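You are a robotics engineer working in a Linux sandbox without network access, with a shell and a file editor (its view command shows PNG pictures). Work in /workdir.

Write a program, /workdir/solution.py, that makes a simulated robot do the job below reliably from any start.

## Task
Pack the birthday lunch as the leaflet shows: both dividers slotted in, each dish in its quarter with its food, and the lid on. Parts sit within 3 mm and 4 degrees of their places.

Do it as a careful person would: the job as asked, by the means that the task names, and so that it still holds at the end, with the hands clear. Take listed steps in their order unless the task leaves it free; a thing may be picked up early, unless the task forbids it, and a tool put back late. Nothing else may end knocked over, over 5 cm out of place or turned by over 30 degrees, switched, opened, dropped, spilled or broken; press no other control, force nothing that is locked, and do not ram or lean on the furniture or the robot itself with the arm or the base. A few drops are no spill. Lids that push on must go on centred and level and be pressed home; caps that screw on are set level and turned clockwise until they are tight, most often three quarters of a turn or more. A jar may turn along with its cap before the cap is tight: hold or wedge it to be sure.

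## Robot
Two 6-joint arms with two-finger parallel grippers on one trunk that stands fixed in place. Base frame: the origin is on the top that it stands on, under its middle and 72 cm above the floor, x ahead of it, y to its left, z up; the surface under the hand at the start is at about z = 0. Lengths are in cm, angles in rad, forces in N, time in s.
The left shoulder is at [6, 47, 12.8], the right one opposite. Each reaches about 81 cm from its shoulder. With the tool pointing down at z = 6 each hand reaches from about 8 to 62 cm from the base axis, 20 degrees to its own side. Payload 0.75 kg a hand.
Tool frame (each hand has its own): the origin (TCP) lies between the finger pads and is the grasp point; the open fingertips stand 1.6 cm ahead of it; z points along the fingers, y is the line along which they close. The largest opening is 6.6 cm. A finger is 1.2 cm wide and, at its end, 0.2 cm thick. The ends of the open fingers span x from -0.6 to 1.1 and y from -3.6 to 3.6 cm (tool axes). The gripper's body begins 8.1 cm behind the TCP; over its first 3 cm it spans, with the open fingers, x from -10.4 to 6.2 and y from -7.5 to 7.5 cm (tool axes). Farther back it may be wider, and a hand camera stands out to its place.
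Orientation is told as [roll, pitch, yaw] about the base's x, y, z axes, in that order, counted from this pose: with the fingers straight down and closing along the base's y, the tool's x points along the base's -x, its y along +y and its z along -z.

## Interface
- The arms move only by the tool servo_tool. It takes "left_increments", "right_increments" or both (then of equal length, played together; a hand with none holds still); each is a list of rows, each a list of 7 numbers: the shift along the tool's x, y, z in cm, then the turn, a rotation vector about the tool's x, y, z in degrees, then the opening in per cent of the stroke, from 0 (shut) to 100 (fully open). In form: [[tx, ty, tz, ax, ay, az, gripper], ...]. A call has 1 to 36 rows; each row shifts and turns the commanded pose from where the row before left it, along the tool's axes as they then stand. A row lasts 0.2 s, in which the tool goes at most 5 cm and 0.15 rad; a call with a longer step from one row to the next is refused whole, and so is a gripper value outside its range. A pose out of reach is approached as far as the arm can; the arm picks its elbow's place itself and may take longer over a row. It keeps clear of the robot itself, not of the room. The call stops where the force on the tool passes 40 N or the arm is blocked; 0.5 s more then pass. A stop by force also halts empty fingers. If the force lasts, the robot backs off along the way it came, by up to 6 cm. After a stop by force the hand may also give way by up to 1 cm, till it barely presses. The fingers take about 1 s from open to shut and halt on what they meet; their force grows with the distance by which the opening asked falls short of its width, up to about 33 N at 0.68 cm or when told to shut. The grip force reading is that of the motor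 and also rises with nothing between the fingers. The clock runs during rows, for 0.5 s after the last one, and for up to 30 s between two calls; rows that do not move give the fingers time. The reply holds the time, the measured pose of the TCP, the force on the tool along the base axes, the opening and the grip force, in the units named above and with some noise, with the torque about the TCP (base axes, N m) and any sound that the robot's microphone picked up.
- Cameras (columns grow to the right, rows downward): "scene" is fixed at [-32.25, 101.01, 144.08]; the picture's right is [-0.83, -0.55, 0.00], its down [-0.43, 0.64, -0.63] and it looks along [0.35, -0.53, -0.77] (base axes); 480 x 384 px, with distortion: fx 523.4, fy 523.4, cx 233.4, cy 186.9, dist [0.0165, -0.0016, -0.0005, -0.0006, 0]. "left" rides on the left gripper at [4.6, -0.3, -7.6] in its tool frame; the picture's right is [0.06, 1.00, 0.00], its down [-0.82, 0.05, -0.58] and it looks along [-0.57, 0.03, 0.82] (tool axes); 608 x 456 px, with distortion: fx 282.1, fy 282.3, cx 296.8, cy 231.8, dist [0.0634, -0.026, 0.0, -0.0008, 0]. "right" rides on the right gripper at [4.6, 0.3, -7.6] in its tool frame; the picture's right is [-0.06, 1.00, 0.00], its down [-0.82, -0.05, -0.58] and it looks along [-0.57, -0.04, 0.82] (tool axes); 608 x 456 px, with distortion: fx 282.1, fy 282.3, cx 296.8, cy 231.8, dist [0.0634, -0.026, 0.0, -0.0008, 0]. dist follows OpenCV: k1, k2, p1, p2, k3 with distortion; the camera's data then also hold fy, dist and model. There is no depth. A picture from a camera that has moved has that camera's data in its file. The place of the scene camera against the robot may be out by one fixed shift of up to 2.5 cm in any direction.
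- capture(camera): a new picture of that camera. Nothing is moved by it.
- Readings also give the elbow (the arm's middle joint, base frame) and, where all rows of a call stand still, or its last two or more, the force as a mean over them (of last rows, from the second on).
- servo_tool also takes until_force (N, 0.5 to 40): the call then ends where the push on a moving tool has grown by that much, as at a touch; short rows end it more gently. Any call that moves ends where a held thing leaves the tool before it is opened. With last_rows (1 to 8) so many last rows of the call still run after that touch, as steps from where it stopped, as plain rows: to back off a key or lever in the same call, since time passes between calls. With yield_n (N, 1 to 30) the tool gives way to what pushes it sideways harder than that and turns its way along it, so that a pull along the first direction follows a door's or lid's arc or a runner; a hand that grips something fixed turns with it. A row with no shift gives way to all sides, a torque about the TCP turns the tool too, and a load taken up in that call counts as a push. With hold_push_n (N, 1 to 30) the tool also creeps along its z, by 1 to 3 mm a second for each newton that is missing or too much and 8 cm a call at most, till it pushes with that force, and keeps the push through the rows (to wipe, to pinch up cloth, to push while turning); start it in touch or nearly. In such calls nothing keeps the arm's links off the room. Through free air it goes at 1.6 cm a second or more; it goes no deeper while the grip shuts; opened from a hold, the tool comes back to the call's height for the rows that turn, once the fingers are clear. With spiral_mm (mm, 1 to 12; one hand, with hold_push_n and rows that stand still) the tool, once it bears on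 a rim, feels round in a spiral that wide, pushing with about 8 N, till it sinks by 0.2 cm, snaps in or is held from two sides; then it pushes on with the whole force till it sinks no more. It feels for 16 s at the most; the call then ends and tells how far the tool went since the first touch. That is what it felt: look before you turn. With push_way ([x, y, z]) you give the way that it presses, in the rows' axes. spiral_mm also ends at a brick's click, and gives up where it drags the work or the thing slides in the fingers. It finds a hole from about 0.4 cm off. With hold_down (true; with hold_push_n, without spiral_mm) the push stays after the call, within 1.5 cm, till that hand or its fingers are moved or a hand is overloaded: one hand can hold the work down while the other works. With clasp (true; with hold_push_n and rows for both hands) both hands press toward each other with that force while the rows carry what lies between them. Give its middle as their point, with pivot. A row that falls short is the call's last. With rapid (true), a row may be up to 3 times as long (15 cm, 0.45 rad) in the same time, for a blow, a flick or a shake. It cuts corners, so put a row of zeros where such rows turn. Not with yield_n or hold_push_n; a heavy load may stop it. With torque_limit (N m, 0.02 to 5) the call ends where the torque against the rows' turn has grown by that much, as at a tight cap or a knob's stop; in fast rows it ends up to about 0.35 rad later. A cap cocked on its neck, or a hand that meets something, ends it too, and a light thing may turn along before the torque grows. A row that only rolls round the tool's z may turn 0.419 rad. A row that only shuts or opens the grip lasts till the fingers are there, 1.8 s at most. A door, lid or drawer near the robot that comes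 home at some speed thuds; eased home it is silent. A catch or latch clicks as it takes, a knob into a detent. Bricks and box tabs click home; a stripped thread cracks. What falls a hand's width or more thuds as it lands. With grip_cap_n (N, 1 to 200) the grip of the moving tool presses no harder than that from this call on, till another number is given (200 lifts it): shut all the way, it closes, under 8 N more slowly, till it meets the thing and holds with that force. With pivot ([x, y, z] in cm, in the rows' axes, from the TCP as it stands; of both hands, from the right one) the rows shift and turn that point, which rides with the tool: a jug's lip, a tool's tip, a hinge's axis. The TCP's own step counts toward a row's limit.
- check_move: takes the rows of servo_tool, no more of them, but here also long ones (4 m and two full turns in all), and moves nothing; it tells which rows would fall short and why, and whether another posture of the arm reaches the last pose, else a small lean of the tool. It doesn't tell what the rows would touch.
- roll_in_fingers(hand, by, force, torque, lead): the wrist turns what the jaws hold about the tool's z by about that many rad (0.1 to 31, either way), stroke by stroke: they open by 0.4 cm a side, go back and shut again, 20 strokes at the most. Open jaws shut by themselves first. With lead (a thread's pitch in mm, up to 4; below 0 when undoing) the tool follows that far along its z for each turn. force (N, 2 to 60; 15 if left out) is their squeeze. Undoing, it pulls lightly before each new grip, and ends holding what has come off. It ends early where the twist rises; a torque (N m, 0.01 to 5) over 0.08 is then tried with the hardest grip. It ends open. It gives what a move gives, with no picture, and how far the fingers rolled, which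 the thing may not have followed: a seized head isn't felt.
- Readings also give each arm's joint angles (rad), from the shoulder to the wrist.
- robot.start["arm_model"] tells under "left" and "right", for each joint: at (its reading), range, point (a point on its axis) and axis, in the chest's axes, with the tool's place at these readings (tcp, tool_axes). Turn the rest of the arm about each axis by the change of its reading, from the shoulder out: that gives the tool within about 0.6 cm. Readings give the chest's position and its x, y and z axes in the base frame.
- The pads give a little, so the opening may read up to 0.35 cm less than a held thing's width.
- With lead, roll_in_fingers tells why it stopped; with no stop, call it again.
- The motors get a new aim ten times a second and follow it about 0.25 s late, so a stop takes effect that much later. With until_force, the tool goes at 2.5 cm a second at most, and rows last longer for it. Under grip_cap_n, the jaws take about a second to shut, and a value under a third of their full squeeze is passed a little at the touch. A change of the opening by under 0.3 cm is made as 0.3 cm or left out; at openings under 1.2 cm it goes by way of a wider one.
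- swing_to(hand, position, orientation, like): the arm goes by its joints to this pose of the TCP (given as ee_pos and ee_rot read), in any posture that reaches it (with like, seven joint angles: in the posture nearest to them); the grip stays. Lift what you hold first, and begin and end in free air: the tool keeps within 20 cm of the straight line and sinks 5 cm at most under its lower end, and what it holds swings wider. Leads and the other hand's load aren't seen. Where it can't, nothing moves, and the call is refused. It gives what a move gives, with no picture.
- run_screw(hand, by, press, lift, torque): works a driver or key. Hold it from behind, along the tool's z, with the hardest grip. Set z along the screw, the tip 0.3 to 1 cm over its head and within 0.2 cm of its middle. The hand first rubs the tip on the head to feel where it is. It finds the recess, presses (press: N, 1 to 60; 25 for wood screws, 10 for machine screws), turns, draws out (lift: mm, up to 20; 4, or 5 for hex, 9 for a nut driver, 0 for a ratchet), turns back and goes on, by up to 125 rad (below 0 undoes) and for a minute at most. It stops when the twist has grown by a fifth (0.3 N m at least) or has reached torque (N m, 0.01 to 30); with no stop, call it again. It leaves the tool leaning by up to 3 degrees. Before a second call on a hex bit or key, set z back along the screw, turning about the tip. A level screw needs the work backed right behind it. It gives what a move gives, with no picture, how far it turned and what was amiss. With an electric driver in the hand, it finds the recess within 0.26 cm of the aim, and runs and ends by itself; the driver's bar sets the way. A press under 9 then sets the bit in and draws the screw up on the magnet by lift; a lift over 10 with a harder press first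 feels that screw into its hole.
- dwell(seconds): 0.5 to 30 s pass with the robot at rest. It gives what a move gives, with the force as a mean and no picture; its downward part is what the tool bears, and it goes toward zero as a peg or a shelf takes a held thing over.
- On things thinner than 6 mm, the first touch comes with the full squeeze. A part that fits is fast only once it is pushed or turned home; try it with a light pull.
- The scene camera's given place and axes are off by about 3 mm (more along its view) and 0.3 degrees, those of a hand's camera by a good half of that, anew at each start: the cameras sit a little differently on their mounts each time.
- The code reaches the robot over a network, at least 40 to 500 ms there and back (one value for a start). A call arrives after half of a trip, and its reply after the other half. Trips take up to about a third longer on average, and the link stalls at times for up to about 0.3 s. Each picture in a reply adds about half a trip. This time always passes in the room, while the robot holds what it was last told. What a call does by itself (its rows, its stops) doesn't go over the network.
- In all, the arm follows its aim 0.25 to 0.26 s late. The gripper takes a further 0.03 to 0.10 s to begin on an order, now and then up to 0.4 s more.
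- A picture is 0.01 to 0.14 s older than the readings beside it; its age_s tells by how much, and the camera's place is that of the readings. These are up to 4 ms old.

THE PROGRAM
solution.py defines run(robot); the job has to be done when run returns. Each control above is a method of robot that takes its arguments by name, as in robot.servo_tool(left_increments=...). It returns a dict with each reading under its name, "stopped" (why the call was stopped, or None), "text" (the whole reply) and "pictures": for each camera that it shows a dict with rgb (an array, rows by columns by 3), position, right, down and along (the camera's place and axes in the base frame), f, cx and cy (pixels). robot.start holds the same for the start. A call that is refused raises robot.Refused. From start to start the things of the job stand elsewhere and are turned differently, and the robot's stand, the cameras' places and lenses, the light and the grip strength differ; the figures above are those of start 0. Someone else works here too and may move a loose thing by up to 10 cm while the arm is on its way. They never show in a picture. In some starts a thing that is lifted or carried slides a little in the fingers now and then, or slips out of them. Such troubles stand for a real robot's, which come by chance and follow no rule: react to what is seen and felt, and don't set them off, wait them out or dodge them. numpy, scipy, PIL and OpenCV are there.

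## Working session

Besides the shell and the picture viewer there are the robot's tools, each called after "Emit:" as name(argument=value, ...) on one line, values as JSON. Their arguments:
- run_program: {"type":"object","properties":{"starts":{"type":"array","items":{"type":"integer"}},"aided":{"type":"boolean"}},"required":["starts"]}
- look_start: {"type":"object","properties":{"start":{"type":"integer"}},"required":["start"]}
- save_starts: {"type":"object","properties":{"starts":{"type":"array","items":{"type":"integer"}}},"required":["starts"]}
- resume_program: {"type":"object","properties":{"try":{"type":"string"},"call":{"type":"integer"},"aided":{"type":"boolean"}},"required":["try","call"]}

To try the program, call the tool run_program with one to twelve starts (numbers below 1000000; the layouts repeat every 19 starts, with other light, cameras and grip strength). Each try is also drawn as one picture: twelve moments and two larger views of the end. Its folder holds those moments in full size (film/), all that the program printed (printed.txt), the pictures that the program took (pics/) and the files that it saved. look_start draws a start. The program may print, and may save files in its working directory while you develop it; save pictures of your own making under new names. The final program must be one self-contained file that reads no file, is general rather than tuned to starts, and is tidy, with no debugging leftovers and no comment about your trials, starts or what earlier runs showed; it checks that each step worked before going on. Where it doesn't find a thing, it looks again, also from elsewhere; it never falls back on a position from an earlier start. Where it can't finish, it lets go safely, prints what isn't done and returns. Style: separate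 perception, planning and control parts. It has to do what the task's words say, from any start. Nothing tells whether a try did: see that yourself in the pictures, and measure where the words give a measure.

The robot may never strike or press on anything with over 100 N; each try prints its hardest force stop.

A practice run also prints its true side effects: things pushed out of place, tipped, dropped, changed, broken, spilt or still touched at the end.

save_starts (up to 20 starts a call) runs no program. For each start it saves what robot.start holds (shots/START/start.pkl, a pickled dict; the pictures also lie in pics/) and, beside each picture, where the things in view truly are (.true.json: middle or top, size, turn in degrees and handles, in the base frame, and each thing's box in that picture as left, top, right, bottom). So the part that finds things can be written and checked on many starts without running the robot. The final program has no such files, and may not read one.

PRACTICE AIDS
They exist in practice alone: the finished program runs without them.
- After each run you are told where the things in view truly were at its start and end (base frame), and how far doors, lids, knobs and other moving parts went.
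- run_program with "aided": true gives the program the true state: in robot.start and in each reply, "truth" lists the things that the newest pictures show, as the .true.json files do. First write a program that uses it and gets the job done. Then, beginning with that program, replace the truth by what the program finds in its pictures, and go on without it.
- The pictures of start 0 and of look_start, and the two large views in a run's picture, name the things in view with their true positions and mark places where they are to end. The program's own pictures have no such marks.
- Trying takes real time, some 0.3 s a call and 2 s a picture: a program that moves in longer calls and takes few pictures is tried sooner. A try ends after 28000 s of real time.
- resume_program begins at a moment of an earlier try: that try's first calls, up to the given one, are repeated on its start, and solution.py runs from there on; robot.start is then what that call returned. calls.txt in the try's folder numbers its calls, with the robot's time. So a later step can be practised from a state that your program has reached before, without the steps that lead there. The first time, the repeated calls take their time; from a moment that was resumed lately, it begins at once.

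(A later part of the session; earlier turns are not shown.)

```bash
cd /workdir && cat src/e_world.py
```

```text
LYING_LEVEL = 0.6
FOUND = 0.5
SURE = 0.78
RESTINGS = [turn((np.pi / 2, 0, 0)), turn((0, np.pi / 2, 0)), turn((np.pi, 0, 0))]


def levelled(kind, place):
    """The pose without its tilt, with the thing's middle kept."""
    return pose(apply(place, kind.middle), turn(yaw_of(place) * UP)) @ pose(-kind.middle)


def other_attitudes(kind, upright):
    """Poses of a thing that leans or lies on another face, about where an upright one would be."""
    middle = apply(upright, kind.middle)
    for angle in np.arange(0, 360, 45) * DEG:
        yield pose(middle + 0.3 * UP, turn(24 * DEG * heading(angle)) @ upright[:3, :3]) @ pose(-kind.middle)
    for resting, angle in itertools.product(RESTINGS, np.arange(0, 360, 30) * DEG):
        rise = np.ptp(kind.box @ resting[2]) / 2 - kind.middle[2]
        yield pose(middle + rise * UP, turn(angle * UP) @ upright[:3, :3] @ resting) @ pose(-kind.middle)


class World:
    """Where the case and the things are, as far as the pictures have shown."""

    def __init__(self, calibration):
        self.calibration, self.things, self.case_known = calibration, leaflet_steps(), False
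        self.fixtures = [(Solid((4.5, 4.5), 70, 4.5), pose()), (Solid((6, 6), 6, 6), pose())]
        for arm in calibration.kinematics.values():
            self.fixtures.append((Solid((10.5, 10.5), 22, 10.5), pose(arm.shoulder * (1, 1, 0))))

    # ---- what is known

    @property
    def case(self):
        return self.calibration.case

    def place(self, thing):
        return thing.place if thing.packed is None else self.case @ thing.packed

    def in_case(self, point, margin=0.0):
        return bool(np.all(np.abs(apply(inverse(self.case), point)[:2]) - margin < CASE_INNER))

    def note(self, thing, place, trust):
        thing.place, thing.trust, thing.packed = place, trust, None
        if place is not None:
            thing.last_seen = apply(place, thing.kind.middle)
            thing.packed = inverse(self.case) @ place if self.in_case(thing.last_seen) else None

    def goal(self, thing):
        """A thing's goal in the case's frame. Food goes halfway with a dish that is a little off."""
        if thing.dish is None or thing.dish.packed is None:
            return thing.goal
        return shifted(thing.goal, (thing.dish.packed - thing.dish.goal)[:3, 3] * (0.5, 0.5, 0))

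    def miss(self, thing):
        """How far a thing is from its goal: sideways, in height, in its turn and in its tilt."""
        if thing.packed is None:
            return np.full(4, np.inf)
        off = inverse(self.goal(thing)) @ thing.packed
        turned = abs(wrap(yaw_of(off), thing.kind.repeat)) if thing.kind.repeat else 0.0
        return np.array([length(off[:2, 3]), abs(off[2, 3]), turned, tilt_of(off)])

    def clearance(self, points, without=None):
        """How far each point is from all that is known, up to 3 cm."""
        solids = self.fixtures + [(solid, self.case) for solid in CASE.solids if self.case_known]
        solids += [(solid, self.place(thing)) for thing in self.things for solid in thing.kind.solids
                   if thing is not without and thing.place is not None]
        flat = points.reshape(-1, 3)
        gaps, low, high = np.full(len(flat), 3.0), flat.min(0) - 3, flat.max(0) + 3
        for solid, place in solids:
            box = apply(place, solid.box)
            if np.all(box.max(0) > low) and np.all(box.min(0) < high):
                near = np.flatnonzero(flat[:, 2] < box[:, 2].max() + 3)
                gaps[near] = np.minimum(gaps[near], solid.distance(apply(inverse(place), flat[near])))
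        return gaps.reshape(points.shape[:-1])

    def screen(self, thing):
        """A test for which points the other things hide from an eye."""
        def blocked(points, eye):
            rays = points[:, None] + unit(eye - points)[:, None] * np.arange(0.5, 7, 0.33)[:, None]
            return self.clearance(rays, thing).min(1) < 0.04
        return blocked

    # ---- the case

    def case_guesses(self, view):
        """Places of the case that a picture suggests, turned as the leaflet's reader sees it."""
        for _, guess in spot(CASE, view, 0.0, 2):
            sighting = fit(CASE, [view], guess, (2, 2, 0.6, 0.05, 0.05, 0.2), (20, 12, 7, 4, 3))
            yaw = wrap(yaw_of(sighting.place) + np.pi / 2, np.pi) - np.pi / 2
            yield Sighting(flat_pose(*sighting.place[:2, 3], 0, yaw), sighting.score, sighting.seen)

    def find_case(self, views):
        """Takes the likeliest place of the case from some pictures. The leaflet leans behind it."""
        best = max((guess for view in views for guess in self.case_guesses(view)), key=lambda s: s.score * s.seen)
        self.calibration.loosen_case(3.0, 0.15, best.place)
        if not self.case_known:
            foot = pose((best.place[0, 3] + 18, best.place[1, 3] + 1, 0), turn((0, 28 * DEG, 0)))
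            self.fixtures.append((Solid((10, 24), 32), foot @ pose((10, 0, 0))))
        self.case_known = True

    def register(self, view):
        """Ties the hand that took a picture to the case's rim in it. Tells whether that worked."""
        return self.calibration.register(view, (guess.place for guess in self.case_guesses(view)))

    # ---- the things

    def taken(self, thing, place):
        """The other thing that is known to be at this place, if there is one."""
        middle = apply(place, thing.kind.middle)
        for other in self.things:
            if other is not thing and other.place is not None and other.kind.is_food == thing.kind.is_food:
                same = other.kind is thing.kind or other.packed is None
                if same and other.kind.solids[0].filled.distance(apply(inverse(self.place(other)), middle)) < 0.6:
                    return other
        return None

    def take_in(self, view, without=None):
        """Notes the loose things that a picture shows, and doubts those that it should show."""
        spread, reaches = (1, 1, 0.3, 0.03, 0.03, 0.3), (7, 4, 3, 2)
        loose = [thing for thing in self.things if thing.packed is None and thing is not without]
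        for thing in loose:
            if thing.place is not None and view.sees(view.project(apply(thing.place, thing.kind.middle[None])))[0]:
                sighting = fit(thing.kind, [view], thing.place, spread, (12, *reaches), self.screen(thing))
                if sighting.seen > 0.7 and sighting.score > FOUND:
                    self.note(thing, sighting.place, sighting.score)
                elif sighting.seen > 0.7:
                    thing.trust *= 0.7
        for kind in dict.fromkeys(thing.kind for thing in loose):
            for likeness, guess in spot(kind, view, LYING_LEVEL):
                if likeness > 0.25 and not self.in_case(guess[:3, 3], 1.5):
                    sighting = fit(kind, [view], guess, spread, reaches)
                    weakest = min((thing for thing in loose if thing.kind is kind), key=lambda t: t.trust)
                    self.offer(weakest, sighting.place, sighting.score * min(1, sighting.seen / 0.8))

    def offer(self, thing, place, trust):
        """Notes a thing at a place, unless it or another thing there is known better."""
        other = self.taken(thing, place)
        if self.in_case(place[:3, 3], 1.5):
            return
        if trust > max(FOUND, thing.trust + 0.05) and (other is None or other.kind is not thing.kind):
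            if other is None or trust > other.trust + 0.05:
                self.claim(thing, place, trust)

    def claim(self, thing, place, trust):
        other = self.taken(thing, place)
        if other is not None and other.packed is None:
            self.note(other, None, 0.0)
        self.note(thing, place, trust)

    def locate(self, thing, views):
        """The best sighting of a thing in some pictures, however it lies."""
        kind, expected, blocked = thing.kind, self.place(thing), self.screen(thing)

        def merit(sighting):
            middle = apply(sighting.place, kind.middle)
            other = self.taken(thing, sighting.place)
            if other is not None and other.packed is not None or any(length(middle - p) < 2 for p in thing.not_at):
                return 0.0
            if self.in_case(middle, 1.5) and (kind.seat == "slot" or not thing.carries):
                return 0.0
            moved = expected is None or length(middle - apply(expected, kind.middle)) > 2
            return sighting.score * min(1, sighting.seen / 0.5) - 0.04 * moved - 0.03 * tilt_of(sighting.place)

        def close_fit(seed):
            return fit(self.looks(kind, seed), views, seed, (1, 1, 0.5, 0.15, 0.15, 0.3), (14, 9, 6, 4, 3, 2, 2), blocked)

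        spots = [place for likeness, place in spot(kind, views[0], LYING_LEVEL) if likeness > 0.12]
        seeds = spots + ([] if expected is None else [expected])
        best = max(map(close_fit, seeds), key=merit, default=Sighting(pose(), 0.0, 0.0))
        if merit(best) < SURE:
            rough = [fit(kind, views[:1], seed, (1, 1, 0.3, 0.15, 0.15, 0.3), (10, 6, 4, 3))
                     for place in spots[:2] for seed in other_attitudes(kind, place)]
            best = max([best] + [close_fit(s.place) for s in sorted(rough, key=merit)[-4:]], key=merit)
        if merit(best) < FOUND - 0.05:
            return None
        if tilt_of(best.place) < 16 * DEG:
            best = self.at_rest(thing, views, best)
        if kind.marks is not None:
            best.place = facing_by_marks(kind, views, best.place)
        return best

    def at_rest(self, thing, views, sighting):
        """A sighting made upright and set on one of the known levels, if the pictures allow that."""
        upright = levelled(thing.kind, sighting.place)
        ray = views[0].eye - apply(upright, thing.kind.middle)

        def on_level(level, doubt):
            seed = shifted(upright, ray * (level - upright[2, 3]) / ray[2])
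            return fit(self.looks(thing.kind, seed), views, seed, (0.5, 0.5, doubt, 0.003, 0.003, 0.1),
                       (10, 6, 3, 2, 2), self.screen(thing))

        levels = {CASE_FLOOR, thing.goal[2, 3]} if self.in_case(upright[:3, 3]) else {0, BOARD_HEIGHT}
        resting = max((on_level(level, 0.02) for level in levels), key=lambda option: option.score)
        if resting.score > 0.8 * sighting.score and abs(resting.place[2, 3] - upright[2, 3]) < 1.2:
            return resting
        return on_level(upright[2, 3], 0.3) if tilt_of(sighting.place) < 6 * DEG else sighting

    def locate_seated(self, thing, views):
        """The sighting of a divider that stands in the case or of the lid that lies on it."""
        place = self.place(thing)
        spread = (0.02, 0.8, 0.8, 0.003, 0.06, 0.06) if thing.kind.seat == "slot" else (1, 1, 0.8, 0.06, 0.06, 0.06)
        best = max((fit(self.looks(thing.kind, place), views, place @ pose((0, aside, 0)), spread, (9, 6, 4, 3, 2, 2), frame=place)
                    for aside in (0, 0.9, -0.9)), key=lambda sighting: sighting.score)
        return best if best.score > FOUND - 0.1 else None

    def looks(self, kind, place):
        return kind.in_case if kind.in_case and self.in_case(place[:3, 3]) else kind

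    def confirm(self, thing, view, doubt):
        """Finds a thing anew near its place, just before it is taken. A divider's ends are out of sight then."""
        place = self.place(thing)
        spread = (0.01 if thing.kind.seat == "slot" else doubt, doubt, 0.03, 0.005, 0.005, doubt / 8)
        sighting = fit(self.looks(thing.kind, place), [view], place, spread, (14, 8, 5, 3, 2, 2), self.screen(thing),
                       place @ pose(thing.kind.middle))
        if sighting.score < 0.5 * thing.trust:
            raise Trouble(f"the {thing.name} is no longer where it was")
        self.note(thing, sighting.place, thing.trust)
        return sighting


def seen_in_hand(kind, view, held):
    """A held thing's pose in the tool frame, from a picture and the pose that it is thought to
    have, and whether it has slid from there. The camera sees a divider edge on: that tells no
    more than whether it has slid."""
    def attempt(seed, spread):
        return fit(kind, [view], view.tool @ seed, spread, (18, 10, 6, 4, 3, 2, 2), frame=view.tool @ pose(PAD))

    edge_on, droop = kind.seat == "slot", 0.1 if kind.grips[0].lean else 0.012
    firm = attempt(held, (0.03, 0.04, 0.03, 0.003, 0.003, 0.004) if edge_on else (0.2, 0.06, 0.06, droop, 0.012, 0.03))
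    loose = (0.03, 0.04, 0.4, 0.003, 0.05, 0.004) if edge_on else (0.3, 0.06, 0.4, droop, 0.1, 0.03)
    slid = max((attempt(pose(PAD + drop * UP, turn((0, swing * DEG, 0))) @ pose(-PAD) @ held, loose)
                for drop in (0.3, 1.0, 1.7) for swing in (0, 6, -6)), key=lambda sighting: sighting.score)
    SLID[:] = firm.score, slid.score
    if slid.score > max(firm.score + 0.12, FOUND):
        return inverse(view.tool) @ slid.place, True
    return (held if edge_on or firm.score < 0.3 else inverse(view.tool) @ firm.place), False
SLID=np.zeros(2)
```

```bash
cd /workdir && cat src/h_pack.py
```

```text
MOST_TRIES = 7
# How far a thing may be from its goal (sideways, in height, in its turn and in its tilt), by the
# way in which it goes in. A divider's slots and the case's rim do not let a thing down that is off.
ALLOWED = {"plain": np.array([0.27, 0.3, 3.6 * DEG, 4 * DEG]),
           "slot": np.array([0.6, 1.1, 2 * DEG, 4 * DEG]),
           "plug": np.array([1.2, 0.35, 4 * DEG, 0.95 * DEG])}
AIMED_FOR = {**ALLOWED, "plain": np.array([0.16, 0.3, 2.2 * DEG, 4 * DEG])}


@dataclass
class Load:
    """What the working hand holds."""
    thing: Thing
    leg: Leg
    held: np.ndarray     # its pose in the tool frame
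    width: float         # the opening at which the fingers met it

    @property
    def points(self):
        return apply(self.held, self.thing.kind.box)

    @property
    def resting(self):
        """Its pose in the tool frame once it stands on something and no longer droops."""
        closing = self.held[:3, :3] @ self.leg.hold[:3, 1]
        return pose(PAD, turn((-np.arctan2(closing[2], closing[1]), 0, 0))) @ pose(-PAD) @ self.held


class Packer:
    """Does the job, thing by thing."""

    def __init__(self, robot):
        chest = np.array(robot.start["chest position"])
        calibration = Calibration({hand: Kinematics(robot.start["arm_model"][hand], chest) for hand in SIDES})
        self.world = World(calibration)
        self.planner = Planner(self.world)
        self.arms = {hand: Arm(robot, hand, calibration) for hand in SIDES}
        self.arm = self.arms["right"]
        self.load, self.case_in_doubt = None, False

    # ---- getting about

    def use(self, hand):
        """Makes one arm the working one, and parks the other."""
        if hand != self.arm.hand:
            self.travel(self.planner.parking(self.arm.hand))
            self.arm = self.arms[hand]

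    def load_points(self):
        return [self.load.points] if self.load else []

    def rise(self):
        above = self.planner.aloft(self.arm.tool, self.load_points())
        if above[2, 3] > self.arm.tool[2, 3] + 0.3:
            self.arm.move(above, 1.5 if self.load else 2.5)
        if not self.arm.in_step and not self.load:
            self.arm.synchronise()

    def travel(self, target):
        """Takes the hand over everything to a pose, or to above it if it is low."""
        self.rise()
        load = self.load_points()
        self.arm.follow(self.planner.crossing(self.arm.hand, self.arm.q, self.planner.aloft(target, load), load), 1)

    # ---- looking

    def pictures(self, hand, point, distance, sights=ONE_SIGHT, yaw=None, along=None):
        """Pictures of a point, from a hand if it can see it, else from the other."""
        def plan(arm):
            facing = yaw_of(arm.tool @ pose(rotation=FINGERS_DOWN)) if yaw is None else yaw
            tools, cost = self.planner.viewpoints(arm.hand, arm.camera, point, distance, sights, facing, along)
            return cost + 4 * (arm.hand != hand), arm.hand, tools

        cost, hand, tools = min(map(plan, self.arms.values()), key=lambda option: option[0])
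        if not np.isfinite(cost):
            raise Trouble("no hand can look at a place")
        self.use(hand)
        self.arm.open()
        views = []
        for tool in tools:
            self.travel(tool)
            views.append(self.arm.look())
        return views

    def get_bearings(self):
        """Looks over the table, and measures each arm's errors against the case."""
        views = []
        for hand, side in SIDES.items():
            own = [self.pictures(hand, np.array([x, y * side, 2]), 33, yaw=0)[0] for x, y in LOOKOUTS[:3]]
            self.arm.mount = measure_mount(own)
            for view in own:
                view.remount(self.arm.mount)
            views += own
        self.world.find_case(views)
        for hand in reversed(SIDES):
            self.gauge(hand, ((-20, 21), (-75, 20), (20, 16)))
        for view in views:
            view.tool = self.world.calibration.tool(view.hand, view.q)
            self.world.take_in(view)

    def gauge(self, hand, standpoints):
        """Measures an arm against the case's rim from some standpoints (yaw, distance)."""
        for attempt in range(3):
            results = [self.world.register(self.pictures(hand, apply(self.world.case, CASE_HEIGHT * UP), distance,
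                                                         yaw=(yaw + 25 * attempt) * DEG * SIDES[hand])[0])
                       for yaw, distance in standpoints]
            if 2 * sum(results) > len(results):
                return
            self.world.find_case([self.pictures(hand, np.array([27, y, 2]), 36, yaw=0)[0] for y in (12, -12)])
        raise Trouble("the case was not found")

    def search(self, thing):
        """Looks over the table for a thing, nearest first to where it was last seen."""
        last = np.zeros(3) if thing.last_seen is None else thing.last_seen
        points = [np.array([x, y * side, 2]) for x, y in LOOKOUTS for side in SIDES.values()]
        points.sort(key=lambda point: length(point - last))
        for point in ([] if thing.last_seen is None else [last]) + points:
            with suppress(Trouble):
                views = self.pictures("left" if point[1] > 0 else "right", point, 28, yaw=0.8 * np.sin(2 * thing.tries))
                self.world.take_in(views[0], thing)
                sighting = self.world.locate(thing, views)
                if sighting:
                    return self.world.claim(thing, sighting.place, sighting.score)
        thing.not_at.clear()
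        raise Trouble(f"the {thing.name} was not found")

    def examine(self, thing, hand):
        """Finds out just how a thing lies."""
        kind, place = thing.kind, self.world.place(thing)
        middle = apply(place, kind.middle)
        views = self.pictures(hand, middle, max(15, 11 + kind.radius), STEREO_SIGHTS,
                              2.4 * thing.tries if thing.tries else None, yaw_of(place) if kind.radius > 5 else None)
        seated = thing.packed is not None and kind.seat != "plain"
        rim_in_sight = thing.packed is not None and kind.seat != "plug"
        if rim_in_sight and not any([self.world.register(view) for view in views]):
            self.gauge(self.arm.hand, ((0, 21),))
            raise Trouble("the case's rim did not show")
        sighting = seated and self.world.locate_seated(thing, views) or self.world.locate(thing, views)
        if sighting is None:
            thing.not_at += [middle] * (thing.tries > 2)
            if thing.packed is None or thing.tries > 1:
                self.world.note(thing, None, 0.0)
            raise Trouble(f"the {thing.name} is not where it was seen")
        self.world.claim(thing, sighting.place, sighting.score)
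        self.world.take_in(views[0], thing)
        if length(apply(sighting.place, kind.middle) - middle) > 3:
            raise Trouble(f"the {thing.name} lies elsewhere than it was seen")

    def look_at_load(self):
        """Measures how the load sits in the hand. Returns the picture, with the load left out."""
        view = self.arm.look()
        if self.load.thing.kind.seat != "slot":
            sighting = seen_in_hand(self.load.thing.kind, view, self.load.held)
            self.load.held = sighting.place if sighting.score > 0.3 else self.load.held
        view.hide(apply(view.tool, self.load.points))
        return view

    # ---- taking and letting go

    def take(self, thing, leg):
        arm, opening = self.arm, self.planner.opening(thing, self.world.place(thing), leg)

        def over_it():
            place = self.world.place(thing)
            return raised(place @ leg.hold, apply(place, thing.kind.box)[:, 2].max() + 1.1 - apply(place @ leg.hold, PAD)[2])

        self.travel(over_it())
        view = arm.look()
        if thing.packed is not None and thing.kind.seat != "plug":
            self.world.register(view)
        self.world.confirm(thing, view, 0.6)
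        arm.grip(opening)
        arm.move(self.planner.aloft(over_it()))
        arm.move(over_it(), 2.0)
        arm.settle(over_it(), 0.12, 0.25, tries=5)
        self.world.confirm(thing, arm.look(), 0.08)
        place = self.world.place(thing)
        arm.move(place @ leg.hold, 0.6)
        arm.settle(place @ leg.hold, 0.12, 0.15, tries=4)
        arm.grip(0, thing.kind.squeeze)
        if abs(arm.width - leg.width + 0.1) > min(0.45, 0.25 + 0.1 * leg.width) or arm.width < 0.4 * leg.width:
            trouble = Trouble(f"the fingers closed on {arm.width} cm instead of the {thing.name}")
            arm.grip(opening)
            raise trouble
        self.load = Load(thing, leg, gripped(inverse(arm.tool) @ place, leg.hold), arm.width)
        self.world.note(thing, None, 0.0)
        self.rise()

    def let_go(self):
        thing, leg, place = self.load.thing, self.load.leg, self.arm.tool @ self.load.resting
        self.arm.grip(self.planner.opening(thing, place, replace(leg, hold=inverse(self.load.resting))))
        self.load = None
        self.world.note(thing, place, FOUND)
        self.rise()

    # ---- putting down

    def tool_for(self, place):
        return place @ inverse(self.load.resting)

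    def bring(self, place, speed=1.0, **options):
        """Moves the load in a straight line to a pose."""
        return self.arm.move(self.tool_for(place), speed, **options)

    def steady(self, place, **tolerances):
        return self.arm.settle(self.tool_for(place), **tolerances)

    def press_home(self, place, speed):
        """Lowers the load to a pose till it bears on something, and checks that it got there."""
        if not self.bring(raised(place, -1.0), speed, until_force=12):
            raise Trouble(f"the {self.load.thing.name} met nothing to bear on")
        if (self.arm.tool @ self.load.resting)[2, 3] > place[2, 3] + 0.45:
            raise Trouble(f"the {self.load.thing.name} did not go all the way down")

    def deliver(self):
        """Takes the load to the end of its leg and lets it go."""
        leg, seat = self.load.leg, self.load.thing.kind.seat
        view = self.look_at_load()
        if not leg.to_goal:
            self.set_aside(leg.end)
        elif seat == "plug":
            self.plug_in(leg.end)
        else:
            self.sight_rim(view)
            self.travel(self.tool_for(self.world.case @ leg.end))
            self.slot_in(leg.end) if seat == "slot" else self.set_in(leg.end)
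        self.let_go()

    def sight_rim(self, view):
        """Measures the loaded hand against the case's rim, near the load's goal."""
        for rise in (0, 4, 8):
            over = self.planner.aloft(self.tool_for(self.world.case @ self.load.leg.end), self.load_points())
            self.travel(self.planner.rim_standpoint(view, over, rise))
            if self.world.register(self.look_at_load()):
                return
        self.case_in_doubt = True
        raise Trouble("the case's rim did not show")

    def set_aside(self, place):
        self.travel(self.tool_for(place))
        self.bring(raised(place, 2.2), 1.5)
        self.steady(raised(place, 2.2), aside=0.12, height=0.2, tries=5)
        if self.load.thing.kind.seat == "plain":
            self.bring(raised(place, 0.05), 0.5)
        else:
            self.press_home(place, 0.4)

    def set_in(self, goal):
        def over(height):
            return raised(self.world.case @ goal, height)

        self.arm.settle(self.planner.aloft(self.tool_for(over(0)), self.load_points()), 0.15, 0.4, tries=3)
        self.bring(over(2.2), 1.5)
        self.world.register(self.look_at_load())
        self.bring(over(0.15), 0.6)
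        self.steady(over(0.15), tries=15)

    def slot_in(self, goal):
        """Dips one end of a divider into the case, slides that to the wall, levels it, and lowers it
        with a slight sway, so that both ends find their slots."""
        half, end = self.load.thing.kind.solids[0].half[0], np.sign(self.load.held[0, 0])
        corner = np.array([end * half, 0, 0])

        def dipped(rise, outward, height, aside=0.0):
            tipped = pose(corner + (end * outward, aside, height - CASE_FLOOR), turn((0, end * rise / (2 * half), 0)))
            return self.world.case @ goal @ tipped @ pose(-corner)

        self.bring(dipped(1.4, -0.45, 6.1))
        self.steady(dipped(1.4, -0.45, 6.1), aside=0.15, height=0.2, tries=4)
        self.world.register(self.look_at_load())
        self.bring(dipped(1.4, -0.45, 5.05), 0.5)
        self.steady(dipped(1.4, -0.45, 5.05), aside=0.08, spin=0.4 * DEG, tilt=0.7 * DEG)
        self.world.calibration.loosen_case(0.2, 0.015)
        for step in ((1.4, 0.2, 5.05), (0, 0.2, 5.05)):
            self.bring(dipped(*step), 0.15)
        self.arm.trace([self.tool_for(dipped(0, 0.05, 5.05 - share, 0.25 * np.sin(6 * np.pi * share)))
                        for share in np.linspace(0, 1, 25)])
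        self.press_home(self.world.case @ goal, 0.4)

    def plug_in(self, goal):
        """Lowers the lid in small circles, so that its skirt finds the case's mouth."""
        place = self.world.case @ goal
        self.travel(self.tool_for(place))
        self.look_at_load()
        self.bring(raised(place, 1.2))
        self.steady(raised(place, 1.2), aside=0.1, spin=0.4 * DEG, tilt=0.7 * DEG)
        self.case_in_doubt = True
        self.arm.trace([self.tool_for(shifted(place, 0.3 * np.sin(np.pi * share) ** 0.5 * heading(6 * np.pi * share)
                                              + 0.8 * (1 - share) * UP)) for share in np.linspace(0, 1, 30)])
        self.press_home(place, 0.2)

    # ---- the job

    def is_home(self, thing, limits):
        return np.all(self.world.miss(thing) < limits[thing.kind.seat])

    def pack(self, thing, limits):
        """Works on a thing till it is seen to be at its goal. Tells whether it is."""
        while thing.tries + thing.carries // 3 < MOST_TRIES:
            try:
                self.recover()
                if thing.place is None:
                    self.search(thing)
                self.examine(thing, self.hand_for(thing))
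                if self.is_home(thing, limits if thing.carries < 3 else ALLOWED):
                    return True
                self.carry(thing)
            except Trouble as trouble:
                print(f"{thing.name}: {trouble}")
                thing.tries += 1
        return False

    def hand_for(self, thing):
        with suppress(Trouble):
            if thing.packed is None:
                return self.planner.next_leg(thing, self.arm.hand).hand
        return self.arm.hand

    def carry(self, thing):
        leg = self.planner.next_leg(thing, self.arm.hand, 0.7 * thing.tries)
        if leg.hand != self.arm.hand:
            self.examine(thing, leg.hand)
            leg = self.planner.next_leg(thing, self.arm.hand, 0.7 * thing.tries)
            self.use(leg.hand)
        if thing.packed is None:
            thing.origin = thing.place
        if thing.kind.seat == "plug" and thing.packed is not None:
            leg = self.planner.refuge(thing, leg) if thing.carries % 2 == 0 else leg
        elif thing.kind.seat == "plug":
            self.gauge(leg.hand, ((-80, 21), (-100, 18)))
            self.use(leg.hand)
        self.take(thing, leg)
        thing.carries += leg.to_goal
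        self.deliver()

    def recover(self):
        """Frees the hand after a trouble, and finds the case again if it may have moved."""
        if self.load:
            self.arm.grip(0)
            thing = self.load.thing
            if self.arm.width < max(self.load.width - 0.8, 0.4 * self.load.width):
                thing.last_seen, self.load = apply(self.arm.tool, PAD) * (1, 1, 0) + UP, None
                print(f"The {thing.name} slipped out of the fingers.")
            else:
                self.load.leg = self.planner.refuge(thing, self.load.leg)
                self.rise()
                self.deliver()
        self.rise()
        if self.case_in_doubt and self.world.things[-1].packed is None:
            self.gauge(self.arm.hand, ((0, 21),))
            self.case_in_doubt = False

    def work(self):
        """Packs the things in the leaflet's order, and looks them all over before the lid goes on."""
        *contents, cover = self.world.things
        self.get_bearings()
        for things, limits in ((contents, AIMED_FOR), (contents[2:], ALLOWED), ([cover], ALLOWED)):
            for thing in things:
                if not self.pack(thing, limits):
                    raise Trouble(f"the {thing.name} could not be put in its place")

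    def finish(self):
        """Lets go of what is held, and takes the hand clear."""
        with suppress(Trouble):
            self.recover()
        with suppress(Trouble):
            if self.load:
                self.arm.move(raised(self.arm.tool, -self.arm.tool[2, 3]), 0.5, until_force=6)
                self.let_go()
            self.travel(self.planner.parking(self.arm.hand))


def gripped(held, hold):
    """A thing's pose in the tool frame once the closing fingers have centred and squared it."""
    squared = Rotation.align_vectors([(0, 1, 0)], [held[:3, :3] @ hold[:3, 1]])[0].as_matrix()
    held = pose(PAD, squared) @ pose(-PAD) @ held
    return shifted(held, (0, -apply(held @ hold, PAD)[1], 0))


def run(robot):
    packer = Packer(robot)
    try:
        packer.work()
        print("The lunch is packed.")
    except Trouble as trouble:
        left = [thing.name for thing in packer.world.things if not packer.is_home(thing, ALLOWED)]
        print(f"Stopped, since {trouble}. Not done: {', '.join(left)}.")
    finally:
        packer.finish()
```

```bash
cd /workdir && cat src/f_plan.py src/g_arm.py
```

```text
CRUISE = CASE_HEIGHT + 1.7
FULL_OPENING = 6.6
SIDES = {"left": 1, "right": -1}

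# Points on the outside of one finger (with the jaws shut) and of the hand's body.
FINGER_POINTS = np.array([(x, y, FINGERTIP - h) for h in np.r_[0:4:0.3, 4.4:8:0.8] for x, y in (
    (-0.2 - 0.353 * h, 0.09 * h), (-0.2 - 0.353 * h, min(0.15 + 0.39 * h, 2.8)), (0.33, min(0.25 + 0.4 * h, 2.8)),
    (0.85 + 0.21 * h, min(0.32 + 0.4 * h, 2.8)), (0.85 + 0.21 * h, 0.09 * h))])
BODY_POINTS = np.array([(x, y, z) for z in (-8.1, -12.0) for xs, ys in (
    (np.linspace(-10.4, 6.2, 8), (-3, 3)), ((-3, 3), (-7.5, -5, 5, 7.5))) for x in xs for y in ys])

# Directions in the tool frame along which a camera sees past the fingers.
ONE_SIGHT = np.array([[-0.25, 0, 1]])
STEREO_SIGHTS = np.array([[-0.14, -0.2, 1], [-0.36, 0.2, 1]])

# Points of the table to search over on the left, and a bare strip that both hands reach.
LOOKOUTS = ((14, 14), (29, 12), (34, 36), (42, 14), (22, 34), (22, 58), (40, 56), (8, 26))
RELAY_SPOTS = [(11.5, y) for y in (0, 5, -5, 10, -10, 18, -18)]
RELAY_COST = 5.0


def hand_points(tools, openings):
    """Points on the fingers and the body, for each of some poses and openings."""
    finger = FINGER_POINTS + np.multiply.outer(np.broadcast_to(openings, len(tools)), (0, 0.5, 0))[:, None]
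    points = np.hstack([finger, finger * (1, -1, 1), np.tile(BODY_POINTS, (len(tools), 1, 1))])
    return points @ tools[:, :3, :3].transpose(0, 2, 1) + tools[:, None, :3, 3]


@cache
def holds_of(kind):
    """The ways to hold a kind of thing: the tool's poses in its frame, their widths and costs."""
    pitches = np.r_[0, 6, -6, 12, -12, 18, -18, 25, -25, 35, -35, 45, -45, 55, -55] * DEG
    ways = []
    for grip, flip, pitch in itertools.product(kind.grips, (np.pi / 2, -np.pi / 2), pitches):
        axes = turn(grip.lean * np.cross(UP, heading(grip.closing))) @ hand_axes(grip.closing + flip, pitch)
        ways.append((pose(grip.point, axes) @ pose(-PAD), grip.width, grip.cost))
    return [np.array(column) for column in zip(*ways)]


@dataclass
class Leg:
    """One carry of a thing."""
    hand: str
    hold: np.ndarray   # the tool's pose in the thing's frame
    width: float
    end: np.ndarray    # where the thing is set down: in the case's frame if that is its goal
    to_goal: bool
    cost: float


class Planner:
    """Chooses hands, holds, viewpoints and ways through the air."""

    def __init__(self, world):
        self.world, self.kinematics = world, world.calibration.kinematics

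    # ---- ways

    @staticmethod
    def parking(hand):
        return pose((27, 44 * SIDES[hand], 16), hand_axes(0))

    @staticmethod
    def aloft(tool, load=()):
        """The pose, raised till the hand and the points of its load pass over everything."""
        lowest = apply(tool, np.vstack([FINGER_POINTS, BODY_POINTS, *load]))[:, 2].min()
        return raised(tool, max(CRUISE - lowest, 0))

    def crossing(self, hand, q, target, load=()):
        """Joint angles that take the tool to the target through free air."""
        forward, speed = partial(self.world.calibration.tool, hand), 3.0 if len(load) else 4.5
        detours = [pose((x, y * SIDES[hand], z), tool[:3, :3]) for tool in (forward(q), target)
                   for x, y, z in ((26, 24, 17), (31, 46, 17))]
        for stops in [[target]] + [[detour, target] for detour in detours]:
            joints = np.array([q])
            try:
                for stop in stops:
                    joints = np.vstack([joints, self.kinematics[hand].line(joints[-1], stop, speed, forward)])
            except Trouble:
                continue
            tools = np.array([forward(row) for row in joints])
            points = np.array([apply(tool, np.vstack([FINGER_POINTS[:5], BODY_POINTS, *load])) for tool in tools])
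            gaps = self.world.clearance(points).min(1)
            if gaps.min() > min(0.5, gaps[0] - 0.2, gaps[-1] - 0.2) and np.abs(np.diff(joints, axis=0)).max() < 0.4:
                return joints[1:]
        raise Trouble("there is no free way to a pose")

    # ---- viewpoints

    def viewpoints(self, hand, camera, point, distance, sights, yaw, along=None):
        """Tool poses from which the camera sees a point along each of the sights, with a yaw near the
        given one. A long thing's heading may be given: it is to lie across the picture."""
        yaws, pitches = (grid.ravel() for grid in np.meshgrid(np.arange(0, 360, 15) * DEG, np.arange(-30, 65, 7) * DEG))
        axes = np.array([hand_axes(*angles) for angles in zip(yaws, pitches)])
        steepness = -(axes @ unit(sights.mean(0)))[:, 2]
        cost = 14 * (1 - steepness) + 0.5 * (1 - np.cos(yaws - yaw))
        if along is not None:
            cost += 4 * np.cos(yaws - along) ** 2
        options = []
        for sight in unit(sights):
            tools = np.tile(np.eye(4), (len(axes), 1, 1))
            tools[:, :3, :3], tools[:, :3, 3] = axes, point - axes @ (distance * sight + camera)
            points = hand_points(tools, FULL_OPENING)
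            tools[:, 2, 3] += np.maximum(CRUISE - points[..., 2].min(1), 0)
            gaps = self.world.clearance(hand_points(tools, FULL_OPENING)).min(1)
            cost += np.where(gaps > 0.8, 0.4 * self.kinematics[hand].strain(tools), np.inf)
            options.append(tools)
        return [tools[cost.argmin()] for tools in options], cost.min()

    def rim_standpoint(self, view, tool, least_rise):
        """A pose near the given one from which the camera sees sides of the case's rim of both
        directions, past what hides parts of the given view."""
        shifts = np.array(list(itertools.product(range(-8, 9, 2), range(-8, 9, 2), (least_rise, least_rise + 3))))
        tools, rim = np.array([shifted(tool, shift) for shift in shifts]), apply(self.world.case, RIM_POINTS)
        seen = view.sees(view.lens(np.array([apply(inverse(tool @ view.mount), rim) for tool in tools])),
                         cv2.dilate(view.hidden, np.ones((25, 25))))
        fewest = np.minimum(*(seen[:, RIM_AXES == axis].sum(1) for axis in (0, 1)))
        cost = 0.7 * length(shifts) - np.minimum(fewest, 28) + self.kinematics[view.hand].strain(tools)
        cost[self.world.clearance(hand_points(tools, view.width)).min(1) < 1] = np.inf
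        return tools[cost.argmin()] if np.isfinite(cost.min()) else tool

    # ---- holds

    def room(self, thing, place, tools, openings):
        """The least gap between the hand and all else, for some poses of the tool at a thing."""
        points = hand_points(tools, openings)
        gaps = np.minimum(self.world.clearance(points, thing), points[..., 2] - BOARD_HEIGHT + 0.1)
        body = apply(inverse(place), points[:, -len(BODY_POINTS):])
        return np.min([gaps.min(1)] + [solid.distance(body).min(1) for solid in thing.kind.solids], 0)

    def opening(self, thing, place, leg):
        """The opening that keeps the fingers as far from the thing as from its neighbours."""
        gaps = np.arange(0.2, 0.85, 0.05)
        openings = np.minimum(leg.width + 2 * gaps, FULL_OPENING)
        room = self.room(thing, place, np.tile(place @ leg.hold, (len(gaps), 1, 1)), openings)
        return openings[np.argmax((room >= np.minimum(gaps, room[0] - 0.01)) * gaps)]

    def efforts(self, hand, thing, place, usable):
        """For each usable hold, how awkward it is to take a thing or let it go at a place."""
        holds, widths, _ = holds_of(thing.kind)
        tools = place @ holds
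        high = tools.copy()
        high[:, 2, 3] += max(CRUISE - place[2, 3], 0)
        lean = np.arccos(np.clip(-tools[:, 2, 2], -1, 1))
        cost = np.maximum(self.kinematics[hand].strain(tools), self.kinematics[hand].strain(high))
        cost = np.where(usable & (lean < 62 * DEG), cost + (lean / (24 * DEG)) ** 2, np.inf)
        chosen = np.flatnonzero(np.isfinite(cost))
        if len(chosen):
            room = self.room(thing, place, tools[chosen], widths[chosen] + 0.4)
            cost[chosen] += np.where(room > -0.05, 16 * np.maximum(0.45 - room, 0) ** 2, np.inf)
        return cost

    def next_leg(self, thing, active, shake=0.0):
        """The next carry on a thing's cheapest way to its goal: straight there, or to a spot
        where it can be taken anew. Shake varies the choice after a failure."""
        holds, widths, costs = holds_of(thing.kind)
        costs = costs + shake * np.random.default_rng(thing.tries).random(len(costs))
        every, place = np.ones(len(holds), bool), self.world.place(thing)
        goals = [self.world.goal(thing) @ flat_pose(0, 0, 0, yaw) for yaw in thing.kind.like_turns]
        takes = {hand: self.efforts(hand, thing, place, every) + costs + 0.3 * (hand != active) for hand in SIDES}
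        puts = {hand: np.array([self.efforts(hand, thing, self.world.case @ goal, every) for goal in goals])
                for hand in SIDES}
        legs = []
        for hand in SIDES:
            total = takes[hand] + puts[hand]
            goal, k = np.unravel_index(total.argmin(), total.shape)
            legs.append(Leg(hand, holds[k], widths[k], goals[goal], True, total.min()))
        if min(leg.cost for leg in legs) > RELAY_COST:
            for relay in self.relays(thing):
                there = {hand: self.efforts(hand, thing, relay, every) for hand in SIDES}
                rest = min((there[hand] + costs + puts[hand].min(0)).min() for hand in SIDES)
                for hand in SIDES:
                    k = (takes[hand] + there[hand]).argmin()
                    cost = takes[hand][k] + there[hand][k] + rest + RELAY_COST
                    legs.append(Leg(hand, holds[k], widths[k], relay, False, cost))
        best = min(legs, key=lambda leg: leg.cost)
        if not np.isfinite(best.cost):
            raise Trouble(f"no hand can take the {thing.name} as it lies")
        return best

    def refuge(self, thing, leg):
        """A leg that ends a carry early: on the bare strip, or where the thing lay before."""
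        same = np.abs(holds_of(thing.kind)[0] - leg.hold).max((1, 2)) < 1e-6
        spots = [(relay @ flat_pose(0, 0, 0, yaw), 1) for relay in self.relays(thing) for yaw in thing.kind.like_turns[:5]]
        spots.append((thing.origin, 50 * (tilt_of(thing.origin) > 6 * DEG)))
        costs = [self.efforts(leg.hand, thing, spot, same).min() + extra for spot, extra in spots]
        order = np.argsort(costs + 3 * np.random.default_rng(thing.tries).random(len(costs)) * (not leg.to_goal))
        return replace(leg, end=spots[order[0]][0] if np.isfinite(min(costs)) else thing.origin, to_goal=False)

    def relays(self, thing):
        """Upright poses on the bare strip that touch nothing."""
        outline = np.vstack([np.linspace(a, b, 12) for a, b in itertools.combinations(thing.kind.box, 2)])
        for (x, y), yaw in itertools.product(RELAY_SPOTS, np.arange(0, thing.kind.repeat or 0.1, 30 * DEG)):
            relay = flat_pose(x, y, 0, yaw)
            points = apply(relay, outline)
            if points[:, 0].max() < 15.8 and self.world.clearance(points, thing).min() > 1:
                yield relay


# =====================================================================================
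# Control
# =====================================================================================

def read_pose(reading, hand):
    axes = Rotation.from_euler("xyz", reading[f"{hand}_ee_rot"]).as_matrix() @ FINGERS_DOWN
    return pose(reading[f"{hand}_ee_pos"], axes)


def picture_pose(picture):
    axes = np.c_[picture["right"], picture["down"], picture["along"]]
    return pose(picture["position"], Rotation.from_matrix(axes).as_matrix())


class Arm:
    """Moves one hand to true poses, making up for the joints' friction, and takes its pictures."""

    # By how much a joint's aim has to lead it, going down and going up, at a usual load.
    LEADS = np.array([[-1.5, -20, -6, -4, -4.5, -2], [1.5, 7, 5, 4, 4.5, 2]]) * 1e-3
    # Steps smaller than these are not worth trying: the joints stick and slip by more.
    SMALLEST = np.array([0.5, 1, 1, 4, 1.5, 3]) * 1e-3
    NIMBLE = np.array([True, False, False, False, True, True])

    def __init__(self, robot, hand, calibration):
        self.robot, self.hand, self.calibration = robot, hand, calibration
        self.kinematics = calibration.kinematics[hand]
        self.q = self.kinematics.at
        self.take(robot.start)
        self.aim, self.lead = self.kinematics.forward(self.q), np.zeros(6)
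        self.leads, self.in_step = self.LEADS.copy(), False
        self.opening = 100.0
        self.given_mount = self.mount = inverse(read_pose(robot.start, hand)) @ picture_pose(robot.start["pictures"][hand])
        self.last_view_q = self.q

    # ---- readings

    def take(self, reading):
        self.reading = reading
        angles = np.array(reading[f"{self.hand}_joint angles"])[self.kinematics.used]
        self.q = self.kinematics.refine(angles, read_pose(reading, self.hand))

    @property
    def tool(self):
        return self.true_pose(self.q)

    def true_pose(self, q):
        return self.calibration.tool(self.hand, q)

    @property
    def camera(self):
        """The camera's place in the tool frame."""
        return self.mount[:3, 3]

    @property
    def width(self):
        return self.reading[f"{self.hand}_grip_width"]

    @property
    def force(self):
        return np.array(self.reading[f"{self.hand}_ft_force"])

    def look(self):
        picture = self.robot.capture(camera=self.hand)["pictures"][self.hand]
        self.q = self.kinematics.refine(self.q, picture_pose(picture) @ inverse(self.given_mount))
        self.calibration.arm_moved(self.hand, np.abs(self.q - self.last_view_q).max())
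        self.last_view_q = self.q
        return View(picture, self.hand, self.q, self.tool, self.mount, self.width)

    # ---- moves

    def load(self, q):
        """How the friction at q compares with that at a usual load."""
        usual = np.array([0, 6.5, 3.0, 0, 0, 0])
        return np.where(usual > 0, (1 + np.abs(self.kinematics.weight_torques(q))) / (1 + usual), 1)

    def lead_for(self, q, way):
        """The lead of each joint that is to go one way (+1 or -1); those at 0 keep theirs."""
        return np.where(way == 0, self.lead, np.where(way > 0, self.leads[1], self.leads[0]) * self.load(q))

    def send(self, aims, **options):
        """Plays commanded poses. Returns why the robot stopped, or None."""
        rows, starts = [], []
        for aim in aims:
            step = inverse(self.aim) @ aim
            shift, spin = step[:3, 3], turn_vector(step[:3, :3])
            count = int(max(length(shift) / 4.9, length(spin) / 0.145)) + 1
            for k in range(count):
                starts.append(self.aim @ pose(shift * k / count, turn(spin * k / count)))
                rows.append([*(turn(-spin * k / count) @ shift / count), *(spin / count / DEG), self.opening])
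            self.aim = aim
        for first in range(0, len(rows), 36):
            chunk = [[float(value) for value in row] for row in rows[first:first + 36]]
            try:
                self.take(self.robot.servo_tool(**{f"{self.hand}_increments": chunk}, **options))
            except self.robot.Refused as refusal:
                self.aim = starts[first]
                raise Trouble(f"a move was refused: {refusal}") from refusal
            stopped = self.reading["stopped"]
            if stopped:
                self.aim, self.in_step = self.aim_after_stop(stopped, starts[first:], chunk), False
                self.lead = self.kinematics.refine(self.q, self.aim) - self.q
                return stopped
        return None

    def aim_after_stop(self, reason, starts, rows):
        measured = read_pose(self.reading, self.hand)
        if "row's line" not in reason:
            return measured
        index = int(reason.split("row ")[1].split()[0].rstrip(":")) - 1
        shift, spin = np.array(rows[index][:3]), np.array(rows[index][3:6]) * DEG
        share = apply(inverse(starts[index]), measured[:3, 3]) @ shift / max(shift @ shift, 1e-9)
        return starts[index] @ pose(shift * share, turn(spin * np.clip(share, 0, 1)))

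    def synchronise(self):
        """Makes the commanded pose known exactly. The hand has to be in free air."""
        angles = Rotation.from_matrix(self.aim[:3, :3] @ FINGERS_DOWN).as_euler("xyz")
        with suppress(self.robot.Refused):
            self.take(self.robot.swing_to(hand=self.hand, position=self.aim[:3, 3].tolist(),
                                          orientation=angles.tolist()))
            self.in_step = True

    def follow(self, joints, rest=0, **options):
        """Goes through joint angles, one row each. Tells whether a touch that was felt for ended it."""
        aims, anchor, way = [], self.q.copy(), np.zeros(6)
        for q in joints:
            moving = np.abs(q - anchor) > np.maximum(self.SMALLEST, 2e-3)
            way[moving], anchor[moving] = np.sign(q - anchor)[moving], q[moving]
            self.lead = self.lead_for(q, way)
            aims.append(self.kinematics.forward(q + self.lead))
        before = self.q
        stopped = self.send(aims + aims[-1:] * rest, **options)
        if stopped and "until_force" in options and "row's line" in stopped:
            return True
        if stopped:
            raise Trouble(f"the {self.hand} arm stopped: {stopped}")
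        if np.abs(joints[-1] - self.q).max() > 0.15:
            self.aim, self.lead, self.in_step = read_pose(self.reading, self.hand), np.zeros(6), False
            raise Trouble(f"the {self.hand} arm did not follow its path")
        if "until_force" not in options:
            self.learn(joints[-1], way * (np.abs(joints[-1] - before) > 0.01), 0.4)
        return False

    def learn(self, wanted, way, gain):
        short = np.clip(wanted - self.q, -0.012, 0.012) / self.load(self.q)
        for row, sign in enumerate((-1, 1)):
            self.leads[row] += np.where(way == sign, gain * short, 0)
        self.leads = np.clip(self.leads, self.LEADS - 0.02, self.LEADS + 0.02)

    def move(self, target, speed=3.0, rest=0, **options):
        return self.follow(self.kinematics.line(self.q, target, speed, self.true_pose), rest, **options)

    def trace(self, targets):
        """Goes through some poses that lie close together."""
        joints = [self.q]
        for target in targets:
            joints.append(self.kinematics.solve(target, joints[-1], self.true_pose))
        self.follow(np.array(joints[1:]))

    def settle(self, target, aside=0.06, height=0.12, spin=0.8 * DEG, tilt=1.2 * DEG, tries=10):
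        """Corrects the pose in small steps till the pads are within some tolerances of the target.
        Once height and tilt are good, shoulder and elbow rest, since they stick the most."""
        for _ in range(tries):
            error = step_between(self.tool @ pose(PAD), target @ pose(PAD))
            rough = abs(error[2]) > height or length(error[3:5]) > tilt
            if not rough and length(error[:2]) < aside and abs(error[5]) < spin:
                return True
            jacobian = self.kinematics.jacobian(self.q)
            jacobian[:3] += np.cross(jacobian[3:].T, self.tool[:3, :3] @ PAD).T
            used = np.ones(6, bool) if rough else self.NIMBLE
            weights = np.array([1, 1, 1, 15, 15, 15] if rough else [1, 1, 0.3, 2, 2, 15])
            change = np.zeros(6)
            change[used] = np.linalg.lstsq(jacobian[:, used] * weights[:, None], error * weights, rcond=1e-4)[0]
            change *= np.abs(change) > self.SMALLEST
            wanted, way = self.q + change, np.sign(change)
            kept = self.kinematics.refine(self.q + self.lead, self.aim) - self.q
            slack = self.leads.mean(0) * self.load(self.q)
            self.lead = np.where(way == 0, np.where(self.NIMBLE, kept, slack), self.lead_for(wanted, way))
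            stopped = self.send([self.kinematics.forward(wanted + self.lead)] * 2)
            if stopped:
                raise Trouble(f"the {self.hand} arm stopped: {stopped}")
            self.learn(wanted, way, 0.3)
        return False

    def grip(self, width, force=None, rows=2):
        """Sets the opening; with a force, that caps the squeeze from now on."""
        self.opening = float(np.clip(100 * width / FULL_OPENING, 0, 100))
        self.send([self.aim] * rows, **({"grip_cap_n": force} if force else {}))

    def open(self):
        """Opens the fingers fully in the course of the next move."""
        self.opening = 100.0
```

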